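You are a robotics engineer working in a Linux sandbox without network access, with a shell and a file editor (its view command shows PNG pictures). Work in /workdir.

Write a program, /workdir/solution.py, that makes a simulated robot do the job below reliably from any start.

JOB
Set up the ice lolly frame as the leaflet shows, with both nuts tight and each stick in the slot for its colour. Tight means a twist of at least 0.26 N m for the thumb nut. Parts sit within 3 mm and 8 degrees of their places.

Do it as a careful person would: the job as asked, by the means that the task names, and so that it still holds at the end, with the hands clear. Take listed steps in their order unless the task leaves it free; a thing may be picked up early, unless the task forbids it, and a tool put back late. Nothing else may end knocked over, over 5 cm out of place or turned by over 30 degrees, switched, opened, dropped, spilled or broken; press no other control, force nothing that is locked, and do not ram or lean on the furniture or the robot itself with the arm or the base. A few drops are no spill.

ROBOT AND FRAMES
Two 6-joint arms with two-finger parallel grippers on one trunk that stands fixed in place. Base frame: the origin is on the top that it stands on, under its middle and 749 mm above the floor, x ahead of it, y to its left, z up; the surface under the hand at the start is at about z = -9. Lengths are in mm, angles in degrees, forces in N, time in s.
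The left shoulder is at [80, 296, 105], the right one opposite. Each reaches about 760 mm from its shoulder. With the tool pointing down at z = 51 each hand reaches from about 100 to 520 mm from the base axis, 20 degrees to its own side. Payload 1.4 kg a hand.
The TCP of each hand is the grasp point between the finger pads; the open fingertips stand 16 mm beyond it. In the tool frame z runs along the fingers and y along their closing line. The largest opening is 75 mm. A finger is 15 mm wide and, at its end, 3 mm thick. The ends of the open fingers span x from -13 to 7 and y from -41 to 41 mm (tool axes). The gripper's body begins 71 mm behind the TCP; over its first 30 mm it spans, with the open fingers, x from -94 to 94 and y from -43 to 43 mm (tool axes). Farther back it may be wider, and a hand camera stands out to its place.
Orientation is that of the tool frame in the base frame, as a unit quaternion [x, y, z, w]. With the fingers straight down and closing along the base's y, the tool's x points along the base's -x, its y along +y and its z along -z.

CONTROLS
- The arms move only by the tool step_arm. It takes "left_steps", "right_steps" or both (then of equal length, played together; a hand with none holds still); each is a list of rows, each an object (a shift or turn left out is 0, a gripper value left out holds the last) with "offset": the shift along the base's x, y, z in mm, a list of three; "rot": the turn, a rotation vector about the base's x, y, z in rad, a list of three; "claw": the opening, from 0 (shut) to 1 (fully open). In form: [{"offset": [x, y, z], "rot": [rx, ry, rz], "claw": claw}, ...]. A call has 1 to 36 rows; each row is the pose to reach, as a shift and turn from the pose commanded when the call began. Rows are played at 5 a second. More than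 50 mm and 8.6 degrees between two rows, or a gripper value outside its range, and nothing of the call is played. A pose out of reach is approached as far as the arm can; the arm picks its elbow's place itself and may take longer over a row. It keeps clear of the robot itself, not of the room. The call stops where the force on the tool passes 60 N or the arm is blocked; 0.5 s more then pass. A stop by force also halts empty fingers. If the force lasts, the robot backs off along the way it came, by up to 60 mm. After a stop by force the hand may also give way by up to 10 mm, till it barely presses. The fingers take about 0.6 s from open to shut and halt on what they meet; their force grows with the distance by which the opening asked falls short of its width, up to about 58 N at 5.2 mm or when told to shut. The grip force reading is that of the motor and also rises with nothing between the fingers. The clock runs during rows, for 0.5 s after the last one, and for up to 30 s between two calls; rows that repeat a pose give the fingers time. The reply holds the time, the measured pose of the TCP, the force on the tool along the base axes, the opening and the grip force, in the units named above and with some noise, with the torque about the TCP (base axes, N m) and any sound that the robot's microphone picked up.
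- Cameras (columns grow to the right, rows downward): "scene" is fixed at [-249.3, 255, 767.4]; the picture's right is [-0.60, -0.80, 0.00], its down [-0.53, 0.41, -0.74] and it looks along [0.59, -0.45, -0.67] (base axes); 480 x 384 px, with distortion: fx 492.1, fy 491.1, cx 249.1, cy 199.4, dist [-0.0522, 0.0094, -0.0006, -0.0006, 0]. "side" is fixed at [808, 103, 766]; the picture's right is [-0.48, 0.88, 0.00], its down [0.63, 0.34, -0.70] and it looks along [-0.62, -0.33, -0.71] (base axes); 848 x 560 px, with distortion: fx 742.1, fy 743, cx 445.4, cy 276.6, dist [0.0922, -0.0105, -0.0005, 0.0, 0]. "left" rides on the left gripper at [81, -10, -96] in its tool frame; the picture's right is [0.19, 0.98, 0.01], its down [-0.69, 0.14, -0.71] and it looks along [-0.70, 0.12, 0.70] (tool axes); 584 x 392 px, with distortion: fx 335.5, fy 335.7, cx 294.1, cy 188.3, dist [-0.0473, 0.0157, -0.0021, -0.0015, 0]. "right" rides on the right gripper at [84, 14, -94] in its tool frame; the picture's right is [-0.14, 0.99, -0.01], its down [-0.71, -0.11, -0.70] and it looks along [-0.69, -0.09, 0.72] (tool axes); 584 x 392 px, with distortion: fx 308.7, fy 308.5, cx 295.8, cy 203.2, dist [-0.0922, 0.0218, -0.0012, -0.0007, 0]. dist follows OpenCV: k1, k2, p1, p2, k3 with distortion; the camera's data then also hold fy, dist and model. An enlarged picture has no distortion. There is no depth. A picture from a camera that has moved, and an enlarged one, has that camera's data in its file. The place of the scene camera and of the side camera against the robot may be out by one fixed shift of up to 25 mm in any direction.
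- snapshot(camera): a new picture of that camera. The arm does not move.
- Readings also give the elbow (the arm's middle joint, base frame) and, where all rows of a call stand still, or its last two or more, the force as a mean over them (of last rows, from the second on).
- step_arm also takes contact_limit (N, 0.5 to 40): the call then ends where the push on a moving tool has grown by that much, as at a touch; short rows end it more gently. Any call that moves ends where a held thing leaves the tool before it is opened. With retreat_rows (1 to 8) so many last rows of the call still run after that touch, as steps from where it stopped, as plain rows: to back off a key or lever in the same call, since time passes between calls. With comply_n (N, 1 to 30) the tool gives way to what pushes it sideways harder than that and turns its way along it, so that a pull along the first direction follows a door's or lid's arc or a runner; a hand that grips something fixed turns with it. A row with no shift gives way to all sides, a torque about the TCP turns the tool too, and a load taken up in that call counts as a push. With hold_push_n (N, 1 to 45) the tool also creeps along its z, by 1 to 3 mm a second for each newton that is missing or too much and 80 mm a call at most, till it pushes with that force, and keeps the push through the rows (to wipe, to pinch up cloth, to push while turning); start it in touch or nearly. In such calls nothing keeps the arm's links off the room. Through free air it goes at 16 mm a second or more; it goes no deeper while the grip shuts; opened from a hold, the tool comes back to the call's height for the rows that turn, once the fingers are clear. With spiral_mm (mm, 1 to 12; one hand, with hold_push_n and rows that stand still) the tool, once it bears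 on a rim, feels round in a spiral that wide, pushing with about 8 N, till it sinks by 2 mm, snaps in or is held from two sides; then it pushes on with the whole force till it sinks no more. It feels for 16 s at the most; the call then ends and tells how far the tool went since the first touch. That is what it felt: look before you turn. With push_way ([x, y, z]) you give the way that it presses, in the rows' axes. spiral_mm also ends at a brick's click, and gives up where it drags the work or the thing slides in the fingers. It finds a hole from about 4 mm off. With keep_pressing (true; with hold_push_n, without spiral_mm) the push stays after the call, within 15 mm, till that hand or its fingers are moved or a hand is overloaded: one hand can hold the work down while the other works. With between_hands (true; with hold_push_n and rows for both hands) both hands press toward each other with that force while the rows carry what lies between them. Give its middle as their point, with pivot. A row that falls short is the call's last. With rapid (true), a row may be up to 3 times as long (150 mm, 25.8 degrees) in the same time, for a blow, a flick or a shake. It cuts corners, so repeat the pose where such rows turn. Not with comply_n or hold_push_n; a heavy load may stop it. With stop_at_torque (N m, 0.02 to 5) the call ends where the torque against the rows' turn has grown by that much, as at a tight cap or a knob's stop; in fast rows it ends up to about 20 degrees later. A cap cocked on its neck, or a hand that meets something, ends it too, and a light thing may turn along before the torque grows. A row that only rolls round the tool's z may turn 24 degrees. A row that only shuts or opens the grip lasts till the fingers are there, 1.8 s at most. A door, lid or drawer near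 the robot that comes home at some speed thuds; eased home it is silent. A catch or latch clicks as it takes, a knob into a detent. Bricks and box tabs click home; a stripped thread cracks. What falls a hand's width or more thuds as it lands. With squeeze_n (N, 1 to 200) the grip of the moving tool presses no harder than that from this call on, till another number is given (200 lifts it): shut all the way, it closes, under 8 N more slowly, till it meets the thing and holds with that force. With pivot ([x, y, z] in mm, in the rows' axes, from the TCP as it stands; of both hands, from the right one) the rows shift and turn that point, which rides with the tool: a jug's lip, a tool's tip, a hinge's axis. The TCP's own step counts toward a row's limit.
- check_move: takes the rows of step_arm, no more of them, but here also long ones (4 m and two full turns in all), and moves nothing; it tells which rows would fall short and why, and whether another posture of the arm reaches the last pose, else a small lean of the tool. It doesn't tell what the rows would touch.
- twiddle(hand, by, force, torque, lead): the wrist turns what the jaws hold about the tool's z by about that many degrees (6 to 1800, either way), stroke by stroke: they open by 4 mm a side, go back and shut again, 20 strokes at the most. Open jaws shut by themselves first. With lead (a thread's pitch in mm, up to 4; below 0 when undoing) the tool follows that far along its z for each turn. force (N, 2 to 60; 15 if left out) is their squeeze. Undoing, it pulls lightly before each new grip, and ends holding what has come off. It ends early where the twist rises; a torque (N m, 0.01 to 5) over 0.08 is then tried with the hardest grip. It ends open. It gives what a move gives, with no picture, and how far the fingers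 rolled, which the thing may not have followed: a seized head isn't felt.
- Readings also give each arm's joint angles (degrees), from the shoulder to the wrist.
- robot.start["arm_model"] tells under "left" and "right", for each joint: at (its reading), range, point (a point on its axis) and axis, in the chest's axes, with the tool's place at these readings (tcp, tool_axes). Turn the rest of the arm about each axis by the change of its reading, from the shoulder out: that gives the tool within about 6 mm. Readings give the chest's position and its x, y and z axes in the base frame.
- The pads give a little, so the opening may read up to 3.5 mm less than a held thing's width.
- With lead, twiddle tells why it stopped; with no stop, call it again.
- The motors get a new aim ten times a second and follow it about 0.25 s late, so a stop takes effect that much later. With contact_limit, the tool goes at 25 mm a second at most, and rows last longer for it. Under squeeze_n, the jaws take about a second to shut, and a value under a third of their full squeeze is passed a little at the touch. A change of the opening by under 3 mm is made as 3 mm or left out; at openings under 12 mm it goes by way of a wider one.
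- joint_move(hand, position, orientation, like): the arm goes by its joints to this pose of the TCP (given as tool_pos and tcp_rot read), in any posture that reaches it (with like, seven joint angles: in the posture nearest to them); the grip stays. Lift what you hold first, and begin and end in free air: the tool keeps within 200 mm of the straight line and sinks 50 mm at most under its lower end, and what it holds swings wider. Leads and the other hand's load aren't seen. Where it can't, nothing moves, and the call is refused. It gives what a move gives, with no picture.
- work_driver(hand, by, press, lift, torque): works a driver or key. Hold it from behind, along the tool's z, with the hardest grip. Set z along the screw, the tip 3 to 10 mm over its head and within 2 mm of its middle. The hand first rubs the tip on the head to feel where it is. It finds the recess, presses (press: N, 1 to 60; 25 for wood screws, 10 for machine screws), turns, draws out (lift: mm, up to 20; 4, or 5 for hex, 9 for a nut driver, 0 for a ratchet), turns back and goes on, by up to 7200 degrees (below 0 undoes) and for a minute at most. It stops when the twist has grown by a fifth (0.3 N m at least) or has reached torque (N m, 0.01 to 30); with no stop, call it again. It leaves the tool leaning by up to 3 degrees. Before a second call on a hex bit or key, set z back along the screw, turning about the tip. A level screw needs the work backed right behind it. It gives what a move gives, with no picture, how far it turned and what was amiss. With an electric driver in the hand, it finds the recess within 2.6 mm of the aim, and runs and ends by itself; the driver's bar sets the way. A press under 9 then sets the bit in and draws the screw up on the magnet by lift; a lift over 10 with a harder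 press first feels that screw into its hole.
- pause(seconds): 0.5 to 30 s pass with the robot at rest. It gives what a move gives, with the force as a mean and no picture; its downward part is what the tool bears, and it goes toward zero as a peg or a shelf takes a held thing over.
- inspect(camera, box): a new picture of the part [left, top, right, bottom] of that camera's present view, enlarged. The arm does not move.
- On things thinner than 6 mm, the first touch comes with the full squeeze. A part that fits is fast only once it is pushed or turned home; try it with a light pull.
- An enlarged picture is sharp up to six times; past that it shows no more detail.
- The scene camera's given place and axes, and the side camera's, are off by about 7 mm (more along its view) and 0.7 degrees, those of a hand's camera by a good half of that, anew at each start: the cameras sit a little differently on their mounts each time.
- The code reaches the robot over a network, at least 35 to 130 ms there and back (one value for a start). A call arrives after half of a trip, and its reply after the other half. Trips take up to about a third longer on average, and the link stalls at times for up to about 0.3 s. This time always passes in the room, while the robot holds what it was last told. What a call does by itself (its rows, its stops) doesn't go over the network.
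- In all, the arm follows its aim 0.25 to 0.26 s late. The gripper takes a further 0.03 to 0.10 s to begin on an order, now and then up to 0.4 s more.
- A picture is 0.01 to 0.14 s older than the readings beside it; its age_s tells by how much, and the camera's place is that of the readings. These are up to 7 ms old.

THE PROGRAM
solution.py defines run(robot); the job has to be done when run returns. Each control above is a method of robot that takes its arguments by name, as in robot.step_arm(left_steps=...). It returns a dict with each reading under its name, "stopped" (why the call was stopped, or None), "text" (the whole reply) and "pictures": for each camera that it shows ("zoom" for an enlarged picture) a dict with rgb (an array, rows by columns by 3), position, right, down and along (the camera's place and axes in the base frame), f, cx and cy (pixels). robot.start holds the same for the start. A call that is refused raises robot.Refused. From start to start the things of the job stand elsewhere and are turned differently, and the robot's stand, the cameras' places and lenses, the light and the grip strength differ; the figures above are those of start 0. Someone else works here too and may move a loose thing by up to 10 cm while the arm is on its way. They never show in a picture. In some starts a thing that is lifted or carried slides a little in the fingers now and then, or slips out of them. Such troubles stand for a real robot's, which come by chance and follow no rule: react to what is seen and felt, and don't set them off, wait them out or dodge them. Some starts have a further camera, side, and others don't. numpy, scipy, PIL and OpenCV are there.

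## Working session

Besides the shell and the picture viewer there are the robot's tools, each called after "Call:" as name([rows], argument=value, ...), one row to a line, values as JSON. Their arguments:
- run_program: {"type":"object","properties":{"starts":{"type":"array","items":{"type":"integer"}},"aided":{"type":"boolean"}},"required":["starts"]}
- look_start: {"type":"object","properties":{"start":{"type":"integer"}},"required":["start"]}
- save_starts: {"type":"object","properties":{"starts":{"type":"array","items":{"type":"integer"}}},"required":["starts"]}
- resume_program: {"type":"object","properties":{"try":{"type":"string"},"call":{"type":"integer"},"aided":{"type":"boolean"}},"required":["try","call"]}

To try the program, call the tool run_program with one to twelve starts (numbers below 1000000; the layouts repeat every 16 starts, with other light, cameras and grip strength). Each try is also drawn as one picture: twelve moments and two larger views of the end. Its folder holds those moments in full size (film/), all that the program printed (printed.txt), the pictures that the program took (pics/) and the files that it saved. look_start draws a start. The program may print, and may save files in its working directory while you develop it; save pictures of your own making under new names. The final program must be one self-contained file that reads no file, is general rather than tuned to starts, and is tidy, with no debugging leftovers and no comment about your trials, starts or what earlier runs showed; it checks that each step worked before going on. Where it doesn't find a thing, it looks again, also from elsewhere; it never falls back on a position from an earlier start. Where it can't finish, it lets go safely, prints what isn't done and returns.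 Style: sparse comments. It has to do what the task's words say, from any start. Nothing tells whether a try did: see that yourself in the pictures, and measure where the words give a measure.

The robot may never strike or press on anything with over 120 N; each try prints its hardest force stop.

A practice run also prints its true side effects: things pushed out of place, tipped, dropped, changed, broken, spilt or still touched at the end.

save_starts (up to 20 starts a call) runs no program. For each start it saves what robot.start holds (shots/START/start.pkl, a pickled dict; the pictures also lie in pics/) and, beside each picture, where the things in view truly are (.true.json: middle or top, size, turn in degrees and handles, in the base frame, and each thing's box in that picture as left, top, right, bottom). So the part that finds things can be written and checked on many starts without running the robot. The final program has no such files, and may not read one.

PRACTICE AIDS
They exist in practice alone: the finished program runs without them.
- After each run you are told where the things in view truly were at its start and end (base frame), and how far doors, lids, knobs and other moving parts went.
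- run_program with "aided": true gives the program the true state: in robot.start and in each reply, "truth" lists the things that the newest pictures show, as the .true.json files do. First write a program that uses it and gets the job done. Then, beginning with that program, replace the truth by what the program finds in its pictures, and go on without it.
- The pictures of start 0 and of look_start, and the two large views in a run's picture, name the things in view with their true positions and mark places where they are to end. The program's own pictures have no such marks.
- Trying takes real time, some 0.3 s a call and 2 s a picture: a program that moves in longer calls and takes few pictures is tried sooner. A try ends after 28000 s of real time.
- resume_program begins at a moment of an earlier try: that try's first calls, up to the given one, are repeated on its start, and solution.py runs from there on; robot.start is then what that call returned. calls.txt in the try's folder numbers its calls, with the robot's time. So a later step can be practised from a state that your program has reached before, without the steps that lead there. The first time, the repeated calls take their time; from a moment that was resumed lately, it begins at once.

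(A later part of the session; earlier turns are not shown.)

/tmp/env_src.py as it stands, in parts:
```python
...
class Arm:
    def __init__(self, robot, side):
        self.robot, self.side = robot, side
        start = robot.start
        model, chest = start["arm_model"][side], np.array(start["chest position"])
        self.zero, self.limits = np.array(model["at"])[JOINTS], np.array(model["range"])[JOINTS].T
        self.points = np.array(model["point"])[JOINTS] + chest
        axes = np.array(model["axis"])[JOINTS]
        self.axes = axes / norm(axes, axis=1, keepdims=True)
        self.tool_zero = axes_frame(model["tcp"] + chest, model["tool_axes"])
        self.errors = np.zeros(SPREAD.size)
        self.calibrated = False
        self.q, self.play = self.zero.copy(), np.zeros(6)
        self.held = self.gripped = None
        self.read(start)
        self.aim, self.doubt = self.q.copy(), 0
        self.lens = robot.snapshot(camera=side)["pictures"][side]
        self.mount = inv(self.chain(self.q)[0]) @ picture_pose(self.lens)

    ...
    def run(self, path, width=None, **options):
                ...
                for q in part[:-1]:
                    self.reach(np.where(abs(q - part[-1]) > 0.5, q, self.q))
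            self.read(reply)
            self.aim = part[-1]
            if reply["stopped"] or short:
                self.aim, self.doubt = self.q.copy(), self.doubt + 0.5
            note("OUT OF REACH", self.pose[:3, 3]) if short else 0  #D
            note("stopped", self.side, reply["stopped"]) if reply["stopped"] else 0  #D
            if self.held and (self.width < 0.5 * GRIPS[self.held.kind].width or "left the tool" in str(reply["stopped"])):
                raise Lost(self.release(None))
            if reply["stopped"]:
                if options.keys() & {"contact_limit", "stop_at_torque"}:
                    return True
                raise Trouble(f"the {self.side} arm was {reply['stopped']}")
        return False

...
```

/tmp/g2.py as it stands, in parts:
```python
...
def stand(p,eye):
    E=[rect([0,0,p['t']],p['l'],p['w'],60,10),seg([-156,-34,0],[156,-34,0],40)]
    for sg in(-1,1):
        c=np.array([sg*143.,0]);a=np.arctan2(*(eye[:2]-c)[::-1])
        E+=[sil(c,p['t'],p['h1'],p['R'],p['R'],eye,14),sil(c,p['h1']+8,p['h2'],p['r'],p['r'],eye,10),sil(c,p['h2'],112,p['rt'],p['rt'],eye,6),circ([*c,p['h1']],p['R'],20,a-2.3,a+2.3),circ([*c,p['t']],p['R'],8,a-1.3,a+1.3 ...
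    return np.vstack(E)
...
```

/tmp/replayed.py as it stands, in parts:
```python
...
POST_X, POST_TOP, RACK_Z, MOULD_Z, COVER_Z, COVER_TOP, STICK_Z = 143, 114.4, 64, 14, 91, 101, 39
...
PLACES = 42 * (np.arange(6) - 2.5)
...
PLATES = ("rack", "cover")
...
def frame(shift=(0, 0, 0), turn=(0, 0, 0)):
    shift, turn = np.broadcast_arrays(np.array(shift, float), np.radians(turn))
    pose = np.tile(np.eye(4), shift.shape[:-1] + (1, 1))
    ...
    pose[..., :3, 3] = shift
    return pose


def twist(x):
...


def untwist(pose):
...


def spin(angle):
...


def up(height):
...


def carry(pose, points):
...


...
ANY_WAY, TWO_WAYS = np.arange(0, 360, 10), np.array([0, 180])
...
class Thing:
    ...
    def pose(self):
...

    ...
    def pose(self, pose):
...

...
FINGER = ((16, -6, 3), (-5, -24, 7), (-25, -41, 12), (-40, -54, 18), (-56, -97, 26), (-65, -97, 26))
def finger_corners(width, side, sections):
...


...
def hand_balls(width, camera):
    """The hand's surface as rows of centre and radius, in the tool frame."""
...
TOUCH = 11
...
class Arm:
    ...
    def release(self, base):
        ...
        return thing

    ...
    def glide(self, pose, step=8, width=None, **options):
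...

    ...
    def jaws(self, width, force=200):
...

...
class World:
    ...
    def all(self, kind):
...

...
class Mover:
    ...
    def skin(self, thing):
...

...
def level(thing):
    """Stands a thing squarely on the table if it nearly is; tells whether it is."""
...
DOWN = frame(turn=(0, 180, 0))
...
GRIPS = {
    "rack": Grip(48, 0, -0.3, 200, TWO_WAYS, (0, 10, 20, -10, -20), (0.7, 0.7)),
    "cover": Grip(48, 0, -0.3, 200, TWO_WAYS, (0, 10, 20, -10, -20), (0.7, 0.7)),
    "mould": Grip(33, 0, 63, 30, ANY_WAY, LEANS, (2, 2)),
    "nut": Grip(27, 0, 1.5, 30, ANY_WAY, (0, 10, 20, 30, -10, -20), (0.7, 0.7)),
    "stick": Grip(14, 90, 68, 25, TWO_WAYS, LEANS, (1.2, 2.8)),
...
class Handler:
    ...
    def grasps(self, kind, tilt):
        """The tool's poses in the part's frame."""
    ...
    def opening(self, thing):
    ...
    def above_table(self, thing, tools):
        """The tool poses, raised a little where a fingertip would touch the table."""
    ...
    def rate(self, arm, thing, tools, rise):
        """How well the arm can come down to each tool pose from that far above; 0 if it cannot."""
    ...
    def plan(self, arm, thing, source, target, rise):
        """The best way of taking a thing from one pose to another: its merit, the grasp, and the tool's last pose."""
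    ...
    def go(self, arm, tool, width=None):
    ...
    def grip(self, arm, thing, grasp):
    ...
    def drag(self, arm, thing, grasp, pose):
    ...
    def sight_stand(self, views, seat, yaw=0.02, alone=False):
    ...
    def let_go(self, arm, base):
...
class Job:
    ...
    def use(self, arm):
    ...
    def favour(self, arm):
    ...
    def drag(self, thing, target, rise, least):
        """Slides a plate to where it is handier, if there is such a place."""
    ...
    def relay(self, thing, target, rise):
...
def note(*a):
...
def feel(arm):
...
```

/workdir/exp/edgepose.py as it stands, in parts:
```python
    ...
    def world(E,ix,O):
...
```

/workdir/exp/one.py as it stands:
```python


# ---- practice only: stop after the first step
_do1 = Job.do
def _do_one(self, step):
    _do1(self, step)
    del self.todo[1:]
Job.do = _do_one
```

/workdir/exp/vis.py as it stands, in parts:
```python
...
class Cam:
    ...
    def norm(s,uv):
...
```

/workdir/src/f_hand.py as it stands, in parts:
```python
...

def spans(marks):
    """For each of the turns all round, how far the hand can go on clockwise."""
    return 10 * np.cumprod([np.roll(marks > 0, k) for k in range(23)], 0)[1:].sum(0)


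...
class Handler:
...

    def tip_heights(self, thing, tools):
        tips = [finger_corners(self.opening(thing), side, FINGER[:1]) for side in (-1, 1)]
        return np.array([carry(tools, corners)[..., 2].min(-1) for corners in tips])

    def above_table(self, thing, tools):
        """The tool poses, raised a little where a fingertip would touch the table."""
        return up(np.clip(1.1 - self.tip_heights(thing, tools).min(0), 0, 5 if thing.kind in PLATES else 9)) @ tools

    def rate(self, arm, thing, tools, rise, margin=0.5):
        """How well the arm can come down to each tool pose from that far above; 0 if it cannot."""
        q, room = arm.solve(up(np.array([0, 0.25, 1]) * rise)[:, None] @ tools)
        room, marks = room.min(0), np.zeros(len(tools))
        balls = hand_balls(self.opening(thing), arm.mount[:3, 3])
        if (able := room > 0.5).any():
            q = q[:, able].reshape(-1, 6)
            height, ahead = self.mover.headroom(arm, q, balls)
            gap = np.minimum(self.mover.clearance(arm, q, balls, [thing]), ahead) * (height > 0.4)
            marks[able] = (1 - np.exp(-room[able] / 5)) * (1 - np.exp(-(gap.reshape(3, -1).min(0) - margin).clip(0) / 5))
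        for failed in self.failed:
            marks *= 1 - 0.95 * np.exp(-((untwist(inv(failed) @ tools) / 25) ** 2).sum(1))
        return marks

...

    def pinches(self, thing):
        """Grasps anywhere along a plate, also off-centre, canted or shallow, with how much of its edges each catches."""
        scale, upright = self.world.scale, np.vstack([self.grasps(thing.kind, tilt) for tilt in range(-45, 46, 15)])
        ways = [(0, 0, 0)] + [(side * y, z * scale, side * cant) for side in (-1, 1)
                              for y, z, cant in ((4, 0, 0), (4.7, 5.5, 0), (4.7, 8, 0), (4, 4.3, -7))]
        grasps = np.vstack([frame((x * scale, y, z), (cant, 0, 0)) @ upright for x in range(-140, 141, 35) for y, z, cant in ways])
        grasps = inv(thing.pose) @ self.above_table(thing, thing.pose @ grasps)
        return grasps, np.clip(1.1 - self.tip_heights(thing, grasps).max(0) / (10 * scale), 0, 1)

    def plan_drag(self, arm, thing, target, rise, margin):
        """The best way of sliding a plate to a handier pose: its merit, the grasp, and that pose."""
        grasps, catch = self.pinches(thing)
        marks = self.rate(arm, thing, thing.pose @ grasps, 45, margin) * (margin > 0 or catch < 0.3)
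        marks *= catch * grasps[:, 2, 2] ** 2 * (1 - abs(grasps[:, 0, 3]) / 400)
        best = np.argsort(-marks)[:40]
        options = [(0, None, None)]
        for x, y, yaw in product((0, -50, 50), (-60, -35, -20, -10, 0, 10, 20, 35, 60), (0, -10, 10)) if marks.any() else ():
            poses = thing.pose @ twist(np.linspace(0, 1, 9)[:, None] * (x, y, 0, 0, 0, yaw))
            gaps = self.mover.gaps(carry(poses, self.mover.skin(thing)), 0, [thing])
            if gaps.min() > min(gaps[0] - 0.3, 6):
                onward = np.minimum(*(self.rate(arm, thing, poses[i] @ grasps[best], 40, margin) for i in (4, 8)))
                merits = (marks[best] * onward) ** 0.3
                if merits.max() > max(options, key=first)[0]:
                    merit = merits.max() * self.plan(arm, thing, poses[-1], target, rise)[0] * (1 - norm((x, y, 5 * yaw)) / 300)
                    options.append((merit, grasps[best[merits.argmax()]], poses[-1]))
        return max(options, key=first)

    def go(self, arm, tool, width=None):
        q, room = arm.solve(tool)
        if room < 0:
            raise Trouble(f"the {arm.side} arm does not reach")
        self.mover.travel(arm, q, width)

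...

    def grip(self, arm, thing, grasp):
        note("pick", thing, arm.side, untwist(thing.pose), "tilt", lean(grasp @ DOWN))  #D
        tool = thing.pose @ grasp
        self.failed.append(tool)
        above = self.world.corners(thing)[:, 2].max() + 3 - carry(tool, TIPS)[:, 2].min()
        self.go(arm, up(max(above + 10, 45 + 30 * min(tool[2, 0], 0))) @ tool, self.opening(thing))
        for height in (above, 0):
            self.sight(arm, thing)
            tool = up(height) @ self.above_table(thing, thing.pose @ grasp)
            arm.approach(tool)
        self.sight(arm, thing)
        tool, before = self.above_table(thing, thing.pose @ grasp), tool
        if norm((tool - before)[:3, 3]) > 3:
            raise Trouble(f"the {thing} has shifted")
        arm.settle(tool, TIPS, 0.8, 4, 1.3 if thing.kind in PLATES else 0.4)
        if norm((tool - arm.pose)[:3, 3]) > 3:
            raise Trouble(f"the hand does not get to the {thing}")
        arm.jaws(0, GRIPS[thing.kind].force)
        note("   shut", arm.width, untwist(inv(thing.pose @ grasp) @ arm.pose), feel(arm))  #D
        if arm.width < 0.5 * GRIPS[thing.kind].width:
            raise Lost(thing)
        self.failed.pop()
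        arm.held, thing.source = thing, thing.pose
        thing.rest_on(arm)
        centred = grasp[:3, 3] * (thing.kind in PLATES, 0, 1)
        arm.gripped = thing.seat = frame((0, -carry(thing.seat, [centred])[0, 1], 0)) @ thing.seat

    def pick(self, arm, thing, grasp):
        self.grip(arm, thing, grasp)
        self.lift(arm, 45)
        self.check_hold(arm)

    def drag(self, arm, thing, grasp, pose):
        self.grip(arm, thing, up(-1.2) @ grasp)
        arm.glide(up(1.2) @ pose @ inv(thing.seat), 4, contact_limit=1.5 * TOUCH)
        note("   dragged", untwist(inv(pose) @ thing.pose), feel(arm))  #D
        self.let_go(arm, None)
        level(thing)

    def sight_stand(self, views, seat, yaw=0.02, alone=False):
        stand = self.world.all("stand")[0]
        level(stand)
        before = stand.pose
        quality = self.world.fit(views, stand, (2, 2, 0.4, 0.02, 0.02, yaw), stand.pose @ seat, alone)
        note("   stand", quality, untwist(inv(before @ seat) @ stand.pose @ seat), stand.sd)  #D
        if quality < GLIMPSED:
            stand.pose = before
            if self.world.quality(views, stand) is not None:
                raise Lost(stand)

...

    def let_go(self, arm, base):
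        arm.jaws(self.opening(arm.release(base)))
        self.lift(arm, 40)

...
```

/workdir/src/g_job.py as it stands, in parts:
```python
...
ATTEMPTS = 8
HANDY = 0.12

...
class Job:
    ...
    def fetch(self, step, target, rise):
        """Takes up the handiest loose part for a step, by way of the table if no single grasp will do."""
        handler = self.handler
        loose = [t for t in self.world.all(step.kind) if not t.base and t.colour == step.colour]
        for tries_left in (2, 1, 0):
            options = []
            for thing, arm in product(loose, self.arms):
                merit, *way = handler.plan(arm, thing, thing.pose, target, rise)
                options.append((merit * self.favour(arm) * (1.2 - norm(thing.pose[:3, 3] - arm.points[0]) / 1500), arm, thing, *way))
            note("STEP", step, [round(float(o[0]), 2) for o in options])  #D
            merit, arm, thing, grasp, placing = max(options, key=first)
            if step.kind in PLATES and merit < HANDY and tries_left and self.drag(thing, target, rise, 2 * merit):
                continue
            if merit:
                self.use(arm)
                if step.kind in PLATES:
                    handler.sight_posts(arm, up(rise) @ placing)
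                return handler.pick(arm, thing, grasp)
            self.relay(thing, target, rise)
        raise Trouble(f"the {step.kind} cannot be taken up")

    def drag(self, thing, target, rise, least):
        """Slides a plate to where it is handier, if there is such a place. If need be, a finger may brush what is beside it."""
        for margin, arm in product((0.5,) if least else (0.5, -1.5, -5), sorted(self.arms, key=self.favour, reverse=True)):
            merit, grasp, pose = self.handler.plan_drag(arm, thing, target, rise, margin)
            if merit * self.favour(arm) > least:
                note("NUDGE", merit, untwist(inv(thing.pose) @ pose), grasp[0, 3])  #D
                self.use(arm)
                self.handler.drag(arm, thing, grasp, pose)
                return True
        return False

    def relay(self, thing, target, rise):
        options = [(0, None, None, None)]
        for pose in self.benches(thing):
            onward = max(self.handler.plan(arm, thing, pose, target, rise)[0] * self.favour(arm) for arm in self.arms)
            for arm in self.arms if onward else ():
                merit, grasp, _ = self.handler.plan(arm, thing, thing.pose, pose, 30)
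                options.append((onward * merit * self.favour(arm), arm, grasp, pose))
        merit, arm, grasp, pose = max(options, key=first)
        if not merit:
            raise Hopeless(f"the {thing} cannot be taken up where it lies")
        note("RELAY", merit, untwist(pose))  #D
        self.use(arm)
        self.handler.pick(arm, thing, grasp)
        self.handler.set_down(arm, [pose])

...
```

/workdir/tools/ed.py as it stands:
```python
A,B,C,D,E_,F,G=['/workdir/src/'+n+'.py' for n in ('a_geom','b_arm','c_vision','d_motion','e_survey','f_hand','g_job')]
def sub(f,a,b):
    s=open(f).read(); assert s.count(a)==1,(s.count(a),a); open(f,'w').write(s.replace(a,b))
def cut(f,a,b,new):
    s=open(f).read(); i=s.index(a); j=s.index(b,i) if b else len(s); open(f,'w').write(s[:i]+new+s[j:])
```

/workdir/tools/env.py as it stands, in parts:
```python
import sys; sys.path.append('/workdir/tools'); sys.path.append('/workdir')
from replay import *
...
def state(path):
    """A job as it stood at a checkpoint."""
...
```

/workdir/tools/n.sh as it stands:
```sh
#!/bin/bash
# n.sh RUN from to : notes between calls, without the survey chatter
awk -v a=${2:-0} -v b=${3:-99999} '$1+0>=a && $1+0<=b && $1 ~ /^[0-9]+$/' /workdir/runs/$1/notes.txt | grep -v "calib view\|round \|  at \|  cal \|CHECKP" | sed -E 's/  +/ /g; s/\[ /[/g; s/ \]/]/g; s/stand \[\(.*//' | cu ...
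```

```bash
cd /workdir && tools/n.sh 024_start62 0 60 200; python3 tools/calls.py 024_start62 1 24 | cut -c1-220; cat runs/023_start62/printed.txt | tail -3; ls runs/024_start62/pics | head -30
```

```text
4 STEP Step(kind='cover', colour=None, x=0, z=91, entry=114.4) [0.0, 0.0]
4 NUDGE 0.19 [0. -20. 0. 0. 0. 0.] 0.00
4 pick cover right [440.43 -178.35 -0.01 -0.01 -0.01 -88.04] tilt 0.00
6 sight cover 0.93 [-0.37 1.47 -0.47 0. 0.01 -0.04]
8 sight cover 0.91 [-0.41 -0.15 -0.48 0. -0. 0.05]
10 sight cover 0.93 [0.02 -0.26 -0.31 0. -0. 0.01]
14 settle 3 [1.33 -0.49 -0.48 1.34 -0.49 -0.53]
15 shut 0.00 [0.29 -1.12 -0.16 0.32 0.04 -0.1] [-3.43 -0.92 2.74 -0.04 -0.02 -0.02]
15 TROUBLE Lost the cover is not where it should be
21 again cover 120 10 [0.87, 0.67, 0.54, 0.54, 0.87, 0.67, 0.64]
27 close 0.86 [442.29 -177.66 -0.72 -0.1 0.16 -87.91]
27 TRUE slotted cover [441.0, -182.0, 1.0] -88.00 tilt 0 [-4.0, 7.0] off [-1.3 -4.3 -7.9] 
27 STEP Step(kind='cover', colour=None, x=0, z=91, entry=114.4) [0.0, 0.0]
27 NUDGE 0.23 [0. -20. -0. 0. -0. -0.] 0.00
27 pick cover right [441.97 -177.5 -0.01 -0. -0. -87.99] tilt 7.00
29 sight cover 0.91 [1.63 0.1 -0.86 0. 0. 0.02]
31 sight cover 0.92 [0.23 0.32 -0.28 -0. 0. -0.12]
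33 sight cover 0.90 [-0.46 0.15 -0.51 0. 0. -0.01]
34 settle 1 [0.22 0.84 0. 0.26 0.84 -0.02]
35 shut 0.00 [3.34 7.13 -5.03 -1.7 0.76 0.77] [-3.92 -0.04 4.65 0.01 0.07 -0.01]
35 TROUBLE Lost the cover is not where it should be
41 again cover 120 10 [0.58, 0.88, 0.68, 0.57, 0.54, 0.88, 0.68, 0.68, 0.58]
47 close 0.86 [454.07 -178.7 -0.45 -0.04 0.23 -88.17]
47 TRUE slotted cover [453.0, -183.0, 1.0] -89.00 tilt 0 [-4.0, 7.0] off [-1.1 -4.3 -8.1] 
47 STEP Step(kind='cover', colour=None, x=0, z=91, entry=114.4) [0.0, 0.0]
47 TROUBLE Hopeless the cover cannot be taken up where it lies
47 Traceback (most recent call last):
50 real 109.47 cpu 28.62
1 snapshot
2 snapshot
3 inspect
4 inspect
5 436.1 r 10 [ -14.6 -120.1 -180.3]  | [432.9, -181.1, 66.1] [1.7, 0.7, 1.5] [0.01, 0.01, 0.0] 61.9 0.1 
6 inspect
7 438.3 r 7 [  1.4   0.5 -31.1] {'contact_limit': 11} | [435.0, -181.3, 36.2] [-1.4, -0.7, 0.7] [0.02, 0.03, 0.02] 61.9 0.1 
8 inspect
9 439.7 r 3 [ -0.2   0.5 -14.9] {'contact_limit': 11} | [434.1, -181.3, 22.4] [-0.5, 0.2, 2.5] [0.0, -0.02, 0.0] 61.9 0.0 
10 inspect
11 440.8 r 2 [-0.1 -0.3 -1.1]  | [433.7, -181.7, 21.4] [0.5, 0.2, 2.4] [-0.01, 0.03, -0.02] 61.9 0.0 
12 441.8 r 2 [ 0.2 -0.1 -0.4]  | [433.6, -181.7, 21.3] [-0.6, -0.3, 2.1] [0.03, 0.03, -0.01] 61.9 0.1 
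13 442.8 r 2 [ 0.2 -0.1 -0.3]  | [433.0, -181.5, 20.3] [0.5, 0.6, 3.2] [0.0, -0.01, -0.03] 61.9 0.1 
14 443.8 r 2 [ 0.2 -0.1 -0.1]  | [433.2, -181.5, 20.5] [-4.0, -1.3, 0.6] [0.01, 0.03, -0.01] 61.9 0.0 
15 445.3 r 3 [0. 0. 0.] {'squeeze_n': 200} | [433.2, -181.3, 20.2] [-3.8, -1.3, 2.7] [-0.04, -0.02, -0.02] 0.0 45.3 
16 447.1 r 3 [0. 0. 0.] {'squeeze_n': 200} | [431.0, -181.1, 20.9] [1.2, -0.3, 2.6] [-0.01, -0.02, 0.02] 13.0 0.2 
17 449.1 r 7 [ 0.1 -0.2 45.1]  | [435.5, -182.5, 63.1] [-0.4, 0.9, -1.8] [0.06, -0.06, -0.03] 13.0 0.0 
18 452.2 r 12 [ -92.1 -136.8  152.3]  | [343.3, -318.8, 214.6] [1.9, -3.5, 1.8] [-0.08, 0.07, -0.03] 0.0 45.4 
19 inspect
20 457.1 r 20 [-69.5 105.4 -26.1]  | [273.7, -213.5, 189.5] [-0.1, -0.2, -0.2] [0.03, -0.01, -0.01] 0.0 45.8 
21 inspect
22 465.6 r 28 [ 17.6 103.    4. ]  | [290.9, -111.1, 192.5] [1.0, -0.5, 0.1] [0.03, 0.05, -0.01] 0.0 45.0 
23 inspect
24 inspect
Stopped: the cover cannot be taken up where it lies. Not done: cover (1), nut (2), tightening of the nuts (1), stick (6).
307_zoom.json
307_zoom.png
308_left.json
308_left.png
309_right.json
309_right.png
310_zoom.json
310_zoom.png
311_zoom.json
311_zoom.png
313_zoom.json
313_zoom.png
315_zoom.json
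315_zoom.png
317_zoom.json
317_zoom.png
327_zoom.json
327_zoom.png
329_zoom.json
329_zoom.png
331_zoom.json
331_zoom.png
332_zoom.json
332_zoom.png
334_zoom.json
334_zoom.png
335_zoom.json
335_zoom.png
338_zoom.json
338_zoom.png
```

View /workdir/runs/024_start62/film.png

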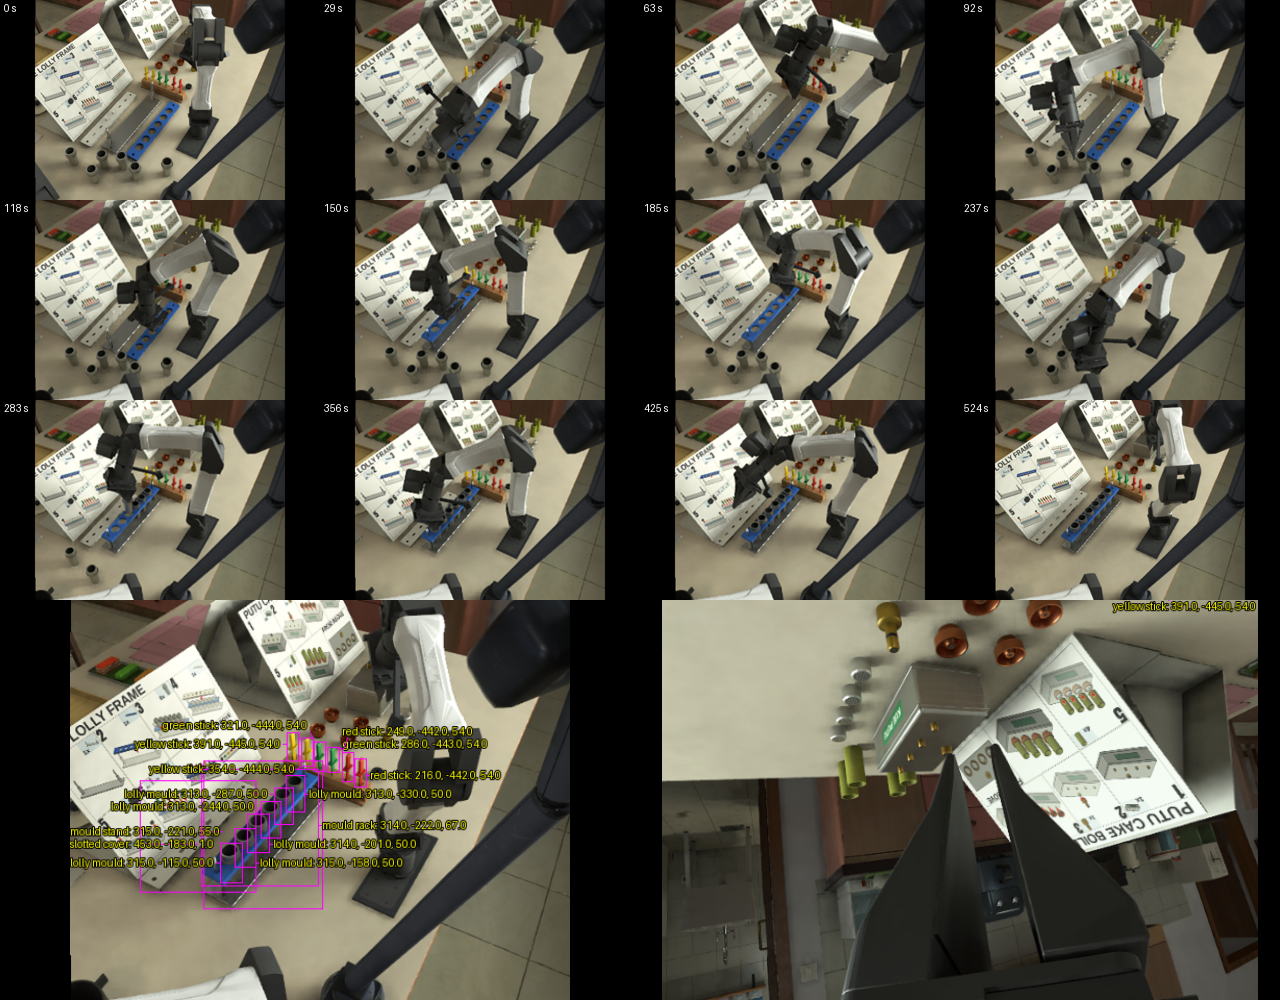

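```bash
cd /workdir && cat > /tmp/e.py <<'E'
import sys; sys.path.append('/workdir/tools')
from ed import *
sub(F,'''

def spans(marks):''','''# The wall between a plate's long edge and its holes, and by how much the fingers can be open wider than that.
WALLS = {"rack": (8.5, 12), "cover": (20.5, 3.4)}


def spans(marks):''')
cut(F,'    def tip_heights(self','    def rate(self','''    def above_table(self, thing, tools):
        """The tool poses, raised a little where a fingertip would touch the table."""
        tips = [corner for side in (-1, 1) for corner in finger_corners(self.opening(thing), side, FINGER[:1])]
        return up(np.clip(1.1 - carry(tools, tips)[..., 2].min(-1), 0, 5 if thing.kind in PLATES else 9)) @ tools

''')
sub(F,'tools, rise, margin=0.5):','tools, rise, opening=None):')
sub(F,'- margin).clip(0)','- 0.5).clip(0)')
sub(F,'hand_balls(self.opening(thing),','hand_balls(opening or self.opening(thing),')
cut(F,'    def pinches(self','    def go(self','''    def pinches(self, thing):
        """Grasps by which a plate can be slid, with their opening: those across it, and those on the wall beside a hole."""
        scale, (wall, play) = self.world.scale, WALLS[thing.kind]
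        across = [frame((x * scale, 0, 0)) @ self.grasps(thing.kind, tilt) for x in range(-140, 141, 35) for tilt in range(-45, 31, 15)]
        corner_first = spin(TWO_WAYS) @ DOWN @ frame(turn=(0, -30, 0)) @ frame((-3, 0, -13.7))
        beside = [frame(np.multiply((x, side * (24 - wall / 2), 10), scale)) @ corner_first for x in PLACES for side in (-1, 1)]
        return [(inv(thing.pose) @ self.above_table(thing, thing.pose @ np.vstack(across)), self.opening(thing)),
                (np.vstack(beside), wall * scale + play)]

    def plan_drag(self, arm, thing, grasps, opening, target, rise):
        """The best way of sliding a plate to a handier pose: its merit, the grasp with its opening, and that pose."""
        marks = self.rate(arm, thing, thing.pose @ grasps, 45, opening) * grasps[:, 2, 2] ** 2 * (1 - abs(grasps[:, 0, 3]) / 400)
        best = np.argsort(-marks)[:16]
        options = [(0, None, opening, None)]
        for x, y, yaw in product((0, -50, 50), (-60, -35, -20, -10, 0, 10, 20, 35, 60), (0, -10, 10)) if marks.any() else ():
            poses = thing.pose @ twist(np.linspace(0, 1, 9)[:, None] * (x, y, 0, 0, 0, yaw))
            gaps = self.mover.gaps(carry(poses, self.mover.skin(thing)), 0, [thing])
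            if gaps.min() > min(gaps[0] - 0.3, 6):
                onward = np.minimum(*(self.rate(arm, thing, poses[i] @ grasps[best], 40, opening) for i in (4, 8)))
                merits = marks[best] * onward ** 0.5
                if merits.max() > max(options, key=first)[0]:
                    merit = merits.max() * self.plan(arm, thing, poses[-1], target, rise)[0] * (1 - norm((x, y, 5 * yaw)) / 300)
                    options.append((merit, grasps[best[merits.argmax()]], opening, poses[-1]))
        return max(options, key=first)

''')
sub(F,'''        centred = grasp[:3, 3] * (thing.kind in PLATES, 0, 1)
        arm.gripped = thing.seat = frame((0, -carry(thing.seat, [centred])[0, 1], 0)) @ thing.seat
''','''        arm.gripped = thing.seat = frame((0, -carry(thing.seat, grasp[None, :3, 3])[0, 1], 0)) @ thing.seat
''')
sub(F,'def grip(self, arm, thing, grasp):','def grip(self, arm, thing, grasp, opening):')
sub(F,'min(tool[2, 0], 0))) @ tool, self.opening(thing))','min(tool[2, 0], 0))) @ tool, opening)')
sub(F,'''        if arm.width < 0.5 * GRIPS[thing.kind].width:
''','''        if arm.width < 0.5 * (opening - 13):
''')
sub(F,'arm.held, thing.source = thing, thing.pose','arm.held, arm.held_width, thing.source = thing, arm.width, thing.pose')
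sub(B,'self.width < 0.5 * GRIPS[self.held.kind].width','self.width < 0.5 * self.held_width')
sub(B,'self.held = self.gripped = None','self.held = self.held_width = self.gripped = None')
sub(F,'''        self.grip(arm, thing, grasp)
        self.lift''','''        self.grip(arm, thing, grasp, self.opening(thing))
        self.lift''')
cut(F,'    def drag(self','    def sight_stand(self','''    def drag(self, arm, thing, grasp, opening, pose):
        self.grip(arm, thing, grasp, opening)
        arm.glide(up(0.7) @ pose @ inv(thing.seat), 4, contact_limit=1.5 * TOUCH)
        note("   dragged", untwist(inv(pose) @ thing.pose), feel(arm))  #D
        self.let_go(arm, None, opening)
        level(thing)

''')
sub(F,'''    def let_go(self, arm, base):
        arm.jaws(self.opening(arm.release(base)))
''','''    def let_go(self, arm, base, opening=None):
        thing = arm.release(base)
        arm.jaws(opening or self.opening(thing))
''')
cut(G,'    def drag(self','    def relay(self','''    def drag(self, thing, target, rise, least):
        """Slides a plate to where it is handier, if there is such a place."""
        handler = self.handler
        for arm in sorted(self.arms, key=self.favour, reverse=True):
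            merit, *way = max((handler.plan_drag(arm, thing, *pinch, target, rise) for pinch in handler.pinches(thing)), key=first)
            if merit * self.favour(arm) > least:
                note("NUDGE", merit, untwist(inv(thing.pose) @ way[2]), way[0][:3, 3], way[1])  #D
                self.use(arm)
                handler.drag(arm, thing, *way)
                return True
        return False

''')
sub(G,'HANDY = 0.12','HANDY = 0.2')
sub(G,'self.drag(thing, target, rise, 2 * merit)','self.drag(thing, target, rise, 1.5 * merit)')
E
python3 /tmp/e.py && cat > /tmp/t.py <<'E'
import sys; sys.path.append('/workdir/tools')
from env import *
def test(job,kind,z,pose,label):
    w,h,arm=job.world,job.handler,job.arm; t=w.all(kind)[0]; t.pose=pose; stand=w.all('stand')[0]; s=w.scale
    target,rise=stand.pose@up(z*s),(POST_TOP-z)*s+10; t0=time.time()
    m=h.plan(arm,t,t.pose,target,rise)[0]
    d,g,o,p=max((h.plan_drag(arm,t,*pi,target,rise) for pi in h.pinches(t)),key=first)
    print(label,'direct %.2f drag %.2f'%(m,d),'' if g is None else (round(o),g[:3,3].round(1),g[:2,2].round(2),untwist(inv(t.pose)@p)[[0,1,5]].round()),'%.1fs'%(time.time()-t0),flush=True)
job=state('runs/023_start61/state_45.pkl'); st=job.world.all('stand')[0].pose; s=job.world.scale
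for gap in (0,6,12,14): test(job,'rack',RACK_Z,st@frame((0,-58*s-gap,0)),f'rack gap {gap}')
job=state('runs/023_start62/state_223.pkl'); st=job.world.all('stand')[0].pose; s=job.world.scale; L=job.world.all('leaflet')[0].pose
test(job,'cover',COVER_Z,frame((440.9,-178.2,0),(0,0,-88.1)),'62')
for gap in (0,6,9,11,13): test(job,'cover',COVER_Z,L@frame((0,-24*s-gap,0)),f'cover leaflet gap {gap}')
for side in (1,-1):
  for gap in (0,10,20,25): test(job,'cover',COVER_Z,st@frame((0,side*(58*s+gap),0)),f'cover stand {side} gap {gap}')
E
OMP_NUM_THREADS=1 python3 /tmp/t.py; python3 build.py runs/023_start62/state_271.pkl exp/one.py
```

```text
rack gap 0 direct 0.00 drag 0.52 (21, array([-17.9, -20.8,  23.9]), array([-0.5,  0. ]), array([ -0., -35.,  -0.])) 2.8s
rack gap 6 direct 0.00 drag 0.53 (21, array([-17.9, -20.8,  23.9]), array([-0.5,  0. ]), array([ -0., -20.,  -0.])) 1.3s
rack gap 12 direct 0.07 drag 0.56 (21, array([-17.9, -20.8,  23.9]), array([-0.5,  0. ]), array([  0., -20.,  -0.])) 2.9s
rack gap 14 direct 0.33 drag 0.55 (21, array([-17.9, -20.8,  23.9]), array([-0.5,  0. ]), array([  0., -20.,  -0.])) 2.8s
62 direct 0.00 drag 0.37 (24, array([-17.2, -14.1,  23.6]), array([-0.5,  0. ]), array([  0., -20.,  -0.])) 1.9s
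cover leaflet gap 0 direct 0.00 drag 0.39 (24, array([-17.2, -14.1,  23.6]), array([-0.5,  0. ]), array([  0., -20.,   0.])) 1.6s
cover leaflet gap 6 direct 0.00 drag 0.43 (24, array([-17.2, -14.1,  23.6]), array([-0.5,  0. ]), array([  0., -20.,   0.])) 1.0s
cover leaflet gap 9 direct 0.00 drag 0.40 (24, array([-17.2, -14.1,  23.6]), array([-0.5,  0. ]), array([  0., -10.,   0.])) 1.0s
cover leaflet gap 11 direct 0.17 drag 0.42 (24, array([-17.2, -14.1,  23.6]), array([-0.5,  0. ]), array([  0., -10.,   0.])) 1.8s
cover leaflet gap 13 direct 0.34 drag 0.43 (24, array([-17.2, -14.1,  23.6]), array([-0.5,  0. ]), array([  0., -10.,   0.])) 2.0s
cover stand 1 gap 0 direct 0.00 drag 0.09 (24, array([-17.2,  14.1,  23.6]), array([-0.5,  0. ]), array([-0., 35., -0.])) 2.6s
cover stand 1 gap 10 direct 0.00 drag 0.30 (24, array([-17.2,  14.1,  23.6]), array([-0.5,  0. ]), array([-0., 20., -0.])) 1.0s
cover stand 1 gap 20 direct 0.00 drag 0.43 (24, array([-17.2,  14.1,  23.6]), array([-0.5,  0. ]), array([-0., 20., -0.])) 1.0s
cover stand 1 gap 25 direct 0.27 drag 0.45 (24, array([-17.2,  14.1,  23.6]), array([-0.5,  0. ]), array([ 0., 10., -0.])) 2.1s
cover stand -1 gap 0 direct 0.00 drag 0.09 (24, array([-17.2, -14.1,  23.6]), array([-0.5,  0. ]), array([ -0., -60.,  -0.])) 2.5s
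cover stand -1 gap 10 direct 0.00 drag 0.38 (24, array([-17.2, -14.1,  23.6]), array([-0.5,  0. ]), array([  0., -35.,  -0.])) 1.7s
cover stand -1 gap 20 direct 0.00 drag 0.46 (24, array([-17.2, -14.1,  23.6]), array([-0.5,  0. ]), array([  0., -20.,  -0.])) 2.3s
cover stand -1 gap 25 direct 0.27 drag 0.48 (24, array([-17.2, -14.1,  23.6]), array([-0.5,  0. ]), array([  0., -20.,  -0.])) 5.3s
```

Call:
resume_program(try="023_start62", call=271, aided=true)

```text
start 62: the program ran to its end; ended at 492 s after 49 calls; force stops 0; side effects: none; picture: runs/025_start62/film.png
truly, at the start (base frame, mm): mould stand middle [315.0, -221.0, 55.0], turned -91.0 degrees; mould rack middle [221.0, -234.0, 1.0], turned -92.0 degrees; slotted cover middle [413.0, -195.0, 1.0], turned -89.0 degrees; lolly mould middle [81.0, -84.0, 36.0], turned -110.0 degrees; green stick middle [286.0, -443.0, 54.0], turned -91.0 degrees; lolly mould middle [163.0, -17.0, 36.0], turned -86.0 degrees; yellow stick middle [354.0, -444.0, 54.0], turned -91.0 degrees; lolly mould middle [225.0, -29.0, 36.0], turned -76.0 degrees; red stick middle [216.0, -442.0, 54.0], turned -91.0 degrees; lolly mould middle [279.0, 60.0, 36.0], turned -93.0 degrees; red stick middle [249.0, -442.0, 54.0], turned -91.0 degrees; lolly mould middle [287.0, -1.0, 36.0], turned -89.0 degrees; yellow stick middle [391.0, -445.0, 54.0], turned -91.0 degrees; lolly mould middle [389.0, 43.0, 36.0], turned -80.0 degrees; green stick middle [321.0, -444.0, 54.0], turned -91.0 degrees; thumb nut middle [121.0, -438.0, 4.0], turned -92.0 degrees
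truly, at the end (base frame, mm): mould stand middle [315.0, -221.0, 55.0], turned -91.0 degrees; mould rack middle [314.0, -222.0, 67.0], turned -91.0 degrees; slotted cover middle [314.0, -221.0, 95.0], turned -91.0 degrees; lolly mould middle [313.0, -330.0, 50.0], turned -121.0 degrees; green stick middle [286.0, -443.0, 54.0], turned -91.0 degrees; lolly mould middle [313.0, -244.0, 50.0], turned -92.0 degrees; yellow stick middle [354.0, -444.0, 54.0], turned -91.0 degrees; lolly mould middle [313.0, -287.0, 50.0], turned -61.0 degrees; red stick middle [216.0, -442.0, 54.0], turned -91.0 degrees; lolly mould middle [315.0, -158.0, 50.0], turned -98.0 degrees; red stick middle [249.0, -442.0, 54.0], turned -91.0 degrees; lolly mould middle [314.0, -201.0, 50.0], turned -105.0 degrees; yellow stick middle [391.0, -445.0, 54.0], turned -91.0 degrees; lolly mould middle [315.0, -115.0, 50.0], turned -75.0 degrees; green stick middle [321.0, -444.0, 54.0], turned -91.0 degrees; thumb nut middle [121.0, -438.0, 4.0], turned -92.0 degrees
The frame is set up.
```

```bash
cd /workdir && tools/n.sh 025_start62 0 28 200; python3 build.py runs/023_start61/state_90.pkl exp/one.py
```

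```text
4 STEP Step(kind='cover', colour=None, x=0, z=91, entry=114.4) [0.0, 0.0]
4 NUDGE 0.37 [0. -20. 0. 0. 0. 0.] [-17.22 -14.06 23.59] 24.36
4 pick cover right [440.43 -178.35 -0.01 -0.01 -0.01 -88.04] tilt 30.00
6 sight cover 0.94 [0.23 0.44 -1.73 -0. 0.01 -0.2]
8 sight cover 0.94 [-0.06 0. 0.16 0. -0. 0.01]
10 sight cover 0.91 [1.77 -0.27 0.44 0. -0. -0.05]
11 settle 1 [-0.35 -0.79 -0.14 -0.39 -0.8 -0.13]
12 shut 20.90 [-0.84 -0.84 0.24 0.27 -0.08 -0.28] [1.78 0.31 2.15 -0.03 -0.07 -0.01]
13 dragged [0.07 0.89 -0.02 0.52 -0.08 -0.15] [5.9 0.4 -1.9 0.11 0.02 -0.02]
15 STEP Step(kind='cover', colour=None, x=0, z=91, entry=114.4) [0.0, 0.52]
19 stand 0.53 [-0.63 0.94 -0.27 -0. 0. -0.19] [0.21 0.05 0.22 0.02 0.02 0.02]
19 pick cover right [421.33 -179.07 -0. 0. 0. -88.19] tilt 0.00
21 sight cover 0.94 [-0.49 -0.16 -1.21 -0. -0. -0.17]
23 sight cover 0.94 [-0.27 -0.02 0.06 0. 0. 0.06]
25 sight cover 0.91 [-0.3 0.45 -0.21 0. -0. -0.05]
27 settle 2 [0.11 0.64 -0.42 0.08 0.64 -0.45]
28 shut 48.60 [0.55 0.19 -1.41 -0.02 0.17 -0.12] [0.63 0.36 1.02 0.09 -0.11 0.]
```

Call:
resume_program(try="023_start61", call=90, aided=true)

```text
start 61: the program ran to its end; ended at 257 s after 44 calls; force stops 0; side effects: none; picture: runs/026_start61/film.png
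truly, at the start (base frame, mm): mould stand middle [290.0, -187.0, 54.0], turned -91.0 degrees; mould rack middle [195.0, -186.0, -1.0], turned -91.0 degrees; slotted cover middle [391.0, -186.0, -1.0], turned -92.0 degrees; lolly mould middle [68.0, -90.0, 34.0], turned -63.0 degrees; red stick middle [172.0, -398.0, 52.0], turned -95.0 degrees; lolly mould middle [110.0, -20.0, 34.0], turned -93.0 degrees; yellow stick middle [315.0, -410.0, 52.0], turned -95.0 degrees; lolly mould middle [388.0, 22.0, 34.0], turned -86.0 degrees; green stick middle [243.0, -404.0, 52.0], turned -95.0 degrees; lolly mould middle [231.0, 134.0, 34.0], turned -111.0 degrees; green stick middle [279.0, -407.0, 52.0], turned -95.0 degrees; lolly mould middle [297.0, 27.0, 34.0], turned -80.0 degrees; yellow stick middle [351.0, -414.0, 52.0], turned -95.0 degrees; lolly mould middle [215.0, 57.0, 34.0], turned -126.0 degrees; red stick middle [207.0, -401.0, 52.0], turned -95.0 degrees; thumb nut middle [148.0, -474.0, 2.0], turned -115.0 degrees
truly, at the end (base frame, mm): mould stand middle [290.0, -187.0, 54.0], turned -91.0 degrees; mould rack middle [290.0, -187.0, 66.0], turned -91.0 degrees; slotted cover middle [391.0, -186.0, -1.0], turned -92.0 degrees; lolly mould middle [68.0, -90.0, 34.0], turned -63.0 degrees; red stick middle [172.0, -398.0, 52.0], turned -95.0 degrees; lolly mould middle [110.0, -20.0, 34.0], turned -93.0 degrees; yellow stick middle [315.0, -410.0, 52.0], turned -95.0 degrees; lolly mould middle [388.0, 22.0, 34.0], turned -86.0 degrees; green stick middle [243.0, -404.0, 52.0], turned -95.0 degrees; lolly mould middle [231.0, 134.0, 34.0], turned -111.0 degrees; green stick middle [279.0, -407.0, 52.0], turned -95.0 degrees; lolly mould middle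 [297.0, 27.0, 34.0], turned -80.0 degrees; yellow stick middle [351.0, -414.0, 52.0], turned -95.0 degrees; lolly mould middle [215.0, 57.0, 34.0], turned -126.0 degrees; red stick middle [207.0, -401.0, 52.0], turned -95.0 degrees; thumb nut middle [148.0, -474.0, 2.0], turned -115.0 degrees
The frame is set up.
```

```bash
cd /workdir; tools/n.sh 023_start15 96 130 200; grep -c SLID runs/02[0-3]*/notes.txt | tr '\n' ' '; grep SLID runs/023*/notes.txt | sed -E 's/  +/ /g' | cut -c1-170 | head -40
```

```text
98 seated 0.97 [-0.86 0.25 0.66 -0.03 0.08 0.]
98 TRUE lolly mould [307.0, 35.0, 49.0] -105.00 tilt 0 [7.0, 90.0] off [-2.3 1.7 -7.7] 
98 STEP Step(kind='mould', colour=None, x=np.float64(63.0), z=14, entry=74) [0.44, 0.0, 0.41, 0.0, 0.4, 0.0, 0.42, 0.0, 0.4, 0.0]
98 pick mould left [296.37 354.4 0. -0. 0. -3.98] tilt 20.00
100 sight mould 0.86 [-0.05 -0.06 0.69 0. -0. -0.]
102 sight mould 0.83 [-0.49 0.49 0.01 -0. 0. -0.]
104 sight mould 0.88 [0.33 -0.49 -0.38 -0. 0. 0.]
105 settle 1 [-0.41 -0.74 -1.03 -0.41 -0.74 -1.04]
106 shut 34.40 [-0.33 0.59 -0.83 0.11 0.11 0.06] [0.06 0.42 -0.09 0. -0.01 -0.01]
107 stopped left stopped in row 5 (left hand): the held thing left the tool; the commanded pose is now the measured one
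107 TROUBLE Lost the mould is not where it should be
121 measured 0.70 [0.12 0.07 0.01 -0. -0. 0.11] [0.03 0.03 0.01 0.01 0.01 0.01]
127 seated 0.18 [-0.09 0.03 -1.78 0.26 0.08 0.]
127 TRUE lolly mould [307.0, 35.0, 49.0] -105.00 tilt 0 [7.0, 90.0] off [-8.9 -42.5 -5.4] 
runs/020_start20/notes.txt:0 runs/020_start21/notes.txt:0 runs/020_start22/notes.txt:1 runs/020_start25/notes.txt:2 runs/020_start26/notes.txt:1 runs/020_start27/notes.txt:1 runs/020_start29/notes.txt:0 runs/020_start30/notes.txt:2 runs/021_start21/notes.txt:0 runs/022_start19/notes.txt:0 runs/022_start20/notes.txt:0 runs/022_start21/notes.txt:0 runs/022_start23/notes.txt:0 runs/022_start24/notes.txt:0 runs/022_start26/notes.txt:0 runs/022_start28/notes.txt:0 runs/022_start31/notes.txt:0 runs/023_start15/notes.txt:0 runs/023_start3/notes.txt:2 runs/023_start33/notes.txt:9 runs/023_start34/notes.txt:1 runs/023_start54/notes.txt:4 runs/023_start57/notes.txt:1 runs/023_start61/notes.txt:0 runs/023_start62/notes.txt:0 runs/023_start3/notes.txt:154 hold mould 29.00 [0.84 0.87 0.87] [ 0.32 -0.29 -2.49 0.12 -0.82 -0.02] SLID
runs/023_start3/notes.txt:744 hold red stick 12.50 [0.81 0.82 0.76] [ 1.57 -0.09 0.32 -0.03 0.75 0.07] SLID
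runs/023_start33/notes.txt:624 hold green stick 12.70 [0.72 0.74 0.7 ] [ 1.13 -0.35 -0.43 0.23 0.54 -0.19] SLID
runs/023_start33/notes.txt:628 hold green stick 12.70 [0.81 0.83 0.83] [-0.11 1.19 -0.59 -0.94 -4.51 -0.14] SLID
runs/023_start33/notes.txt:641 hold yellow stick 12.70 [0.79 0.8 0.78] [ 0.69 -0.1 -0.27 0. -4.11 -0.14] SLID
runs/023_start33/notes.txt:671 hold yellow stick 12.70 [0.78 0.79 0.77] [-0.52 0.05 -0.13 0.71 4.11 0.22] SLID
runs/023_start33/notes.txt:719 hold yellow stick 12.70 [0.79 0.82 0.8 ] [ 0.95 0.33 -0.45 0.42 0.64 0.3 ] SLID
runs/023_start33/notes.txt:727 hold yellow stick 12.70 [0.85 0.86 0.84] [ 1.33 -0.26 0.24 -1.29 -4.22 -0.03] SLID
runs/023_start33/notes.txt:740 hold green stick 12.70 [0.75 0.77 0.71] [ 3.02 0.28 -0.07 -0.32 2.35 -0.18] SLID
runs/023_start33/notes.txt:742 hold green stick 12.70 [0.78 0.78 0.77] [-1.68 0.08 -0.54 -0.04 -1.35 -0.14] SLID
runs/023_start33/notes.txt:766 hold red stick 12.70 [0.75 0.77 0.74] [ 2.23 0.47 -0.3 -0.6 2.04 -0.18] SLID
runs/023_start34/notes.txt:738 hold yellow stick 13.90 [0.81 0.83 0.81] [ 0.52 0.25 0.51 -0.48 0.9 0. ] SLID
runs/023_start54/notes.txt:581 hold yellow stick 13.40 [0.81 0.82 0.8 ] [ 0.54 0.11 -0.32 -0.14 1. -0.43] SLID
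runs/023_start54/notes.txt:648 hold red stick 13.40 [0.81 0.82 0.79] [ 1.26 0.51 -0.09 -0.54 0.78 -0.25] SLID
runs/023_start54/notes.txt:670 hold green stick 13.40 [0.81 0.82 0.8 ] [ 0.82 0.18 -0.3 -0.23 0.78 -0.24] SLID
runs/023_start54/notes.txt:692 hold yellow stick 13.40 [0.8 0.81 0.79] [ 0.63 0.46 -0.45 0.39 0.57 -0.08] SLID
runs/023_start57/notes.txt:335 hold nut 24.00 [0.84 0.87 0.87] [-0.16 0.24 -3.12 0.06 0.22 0.03] SLID
```

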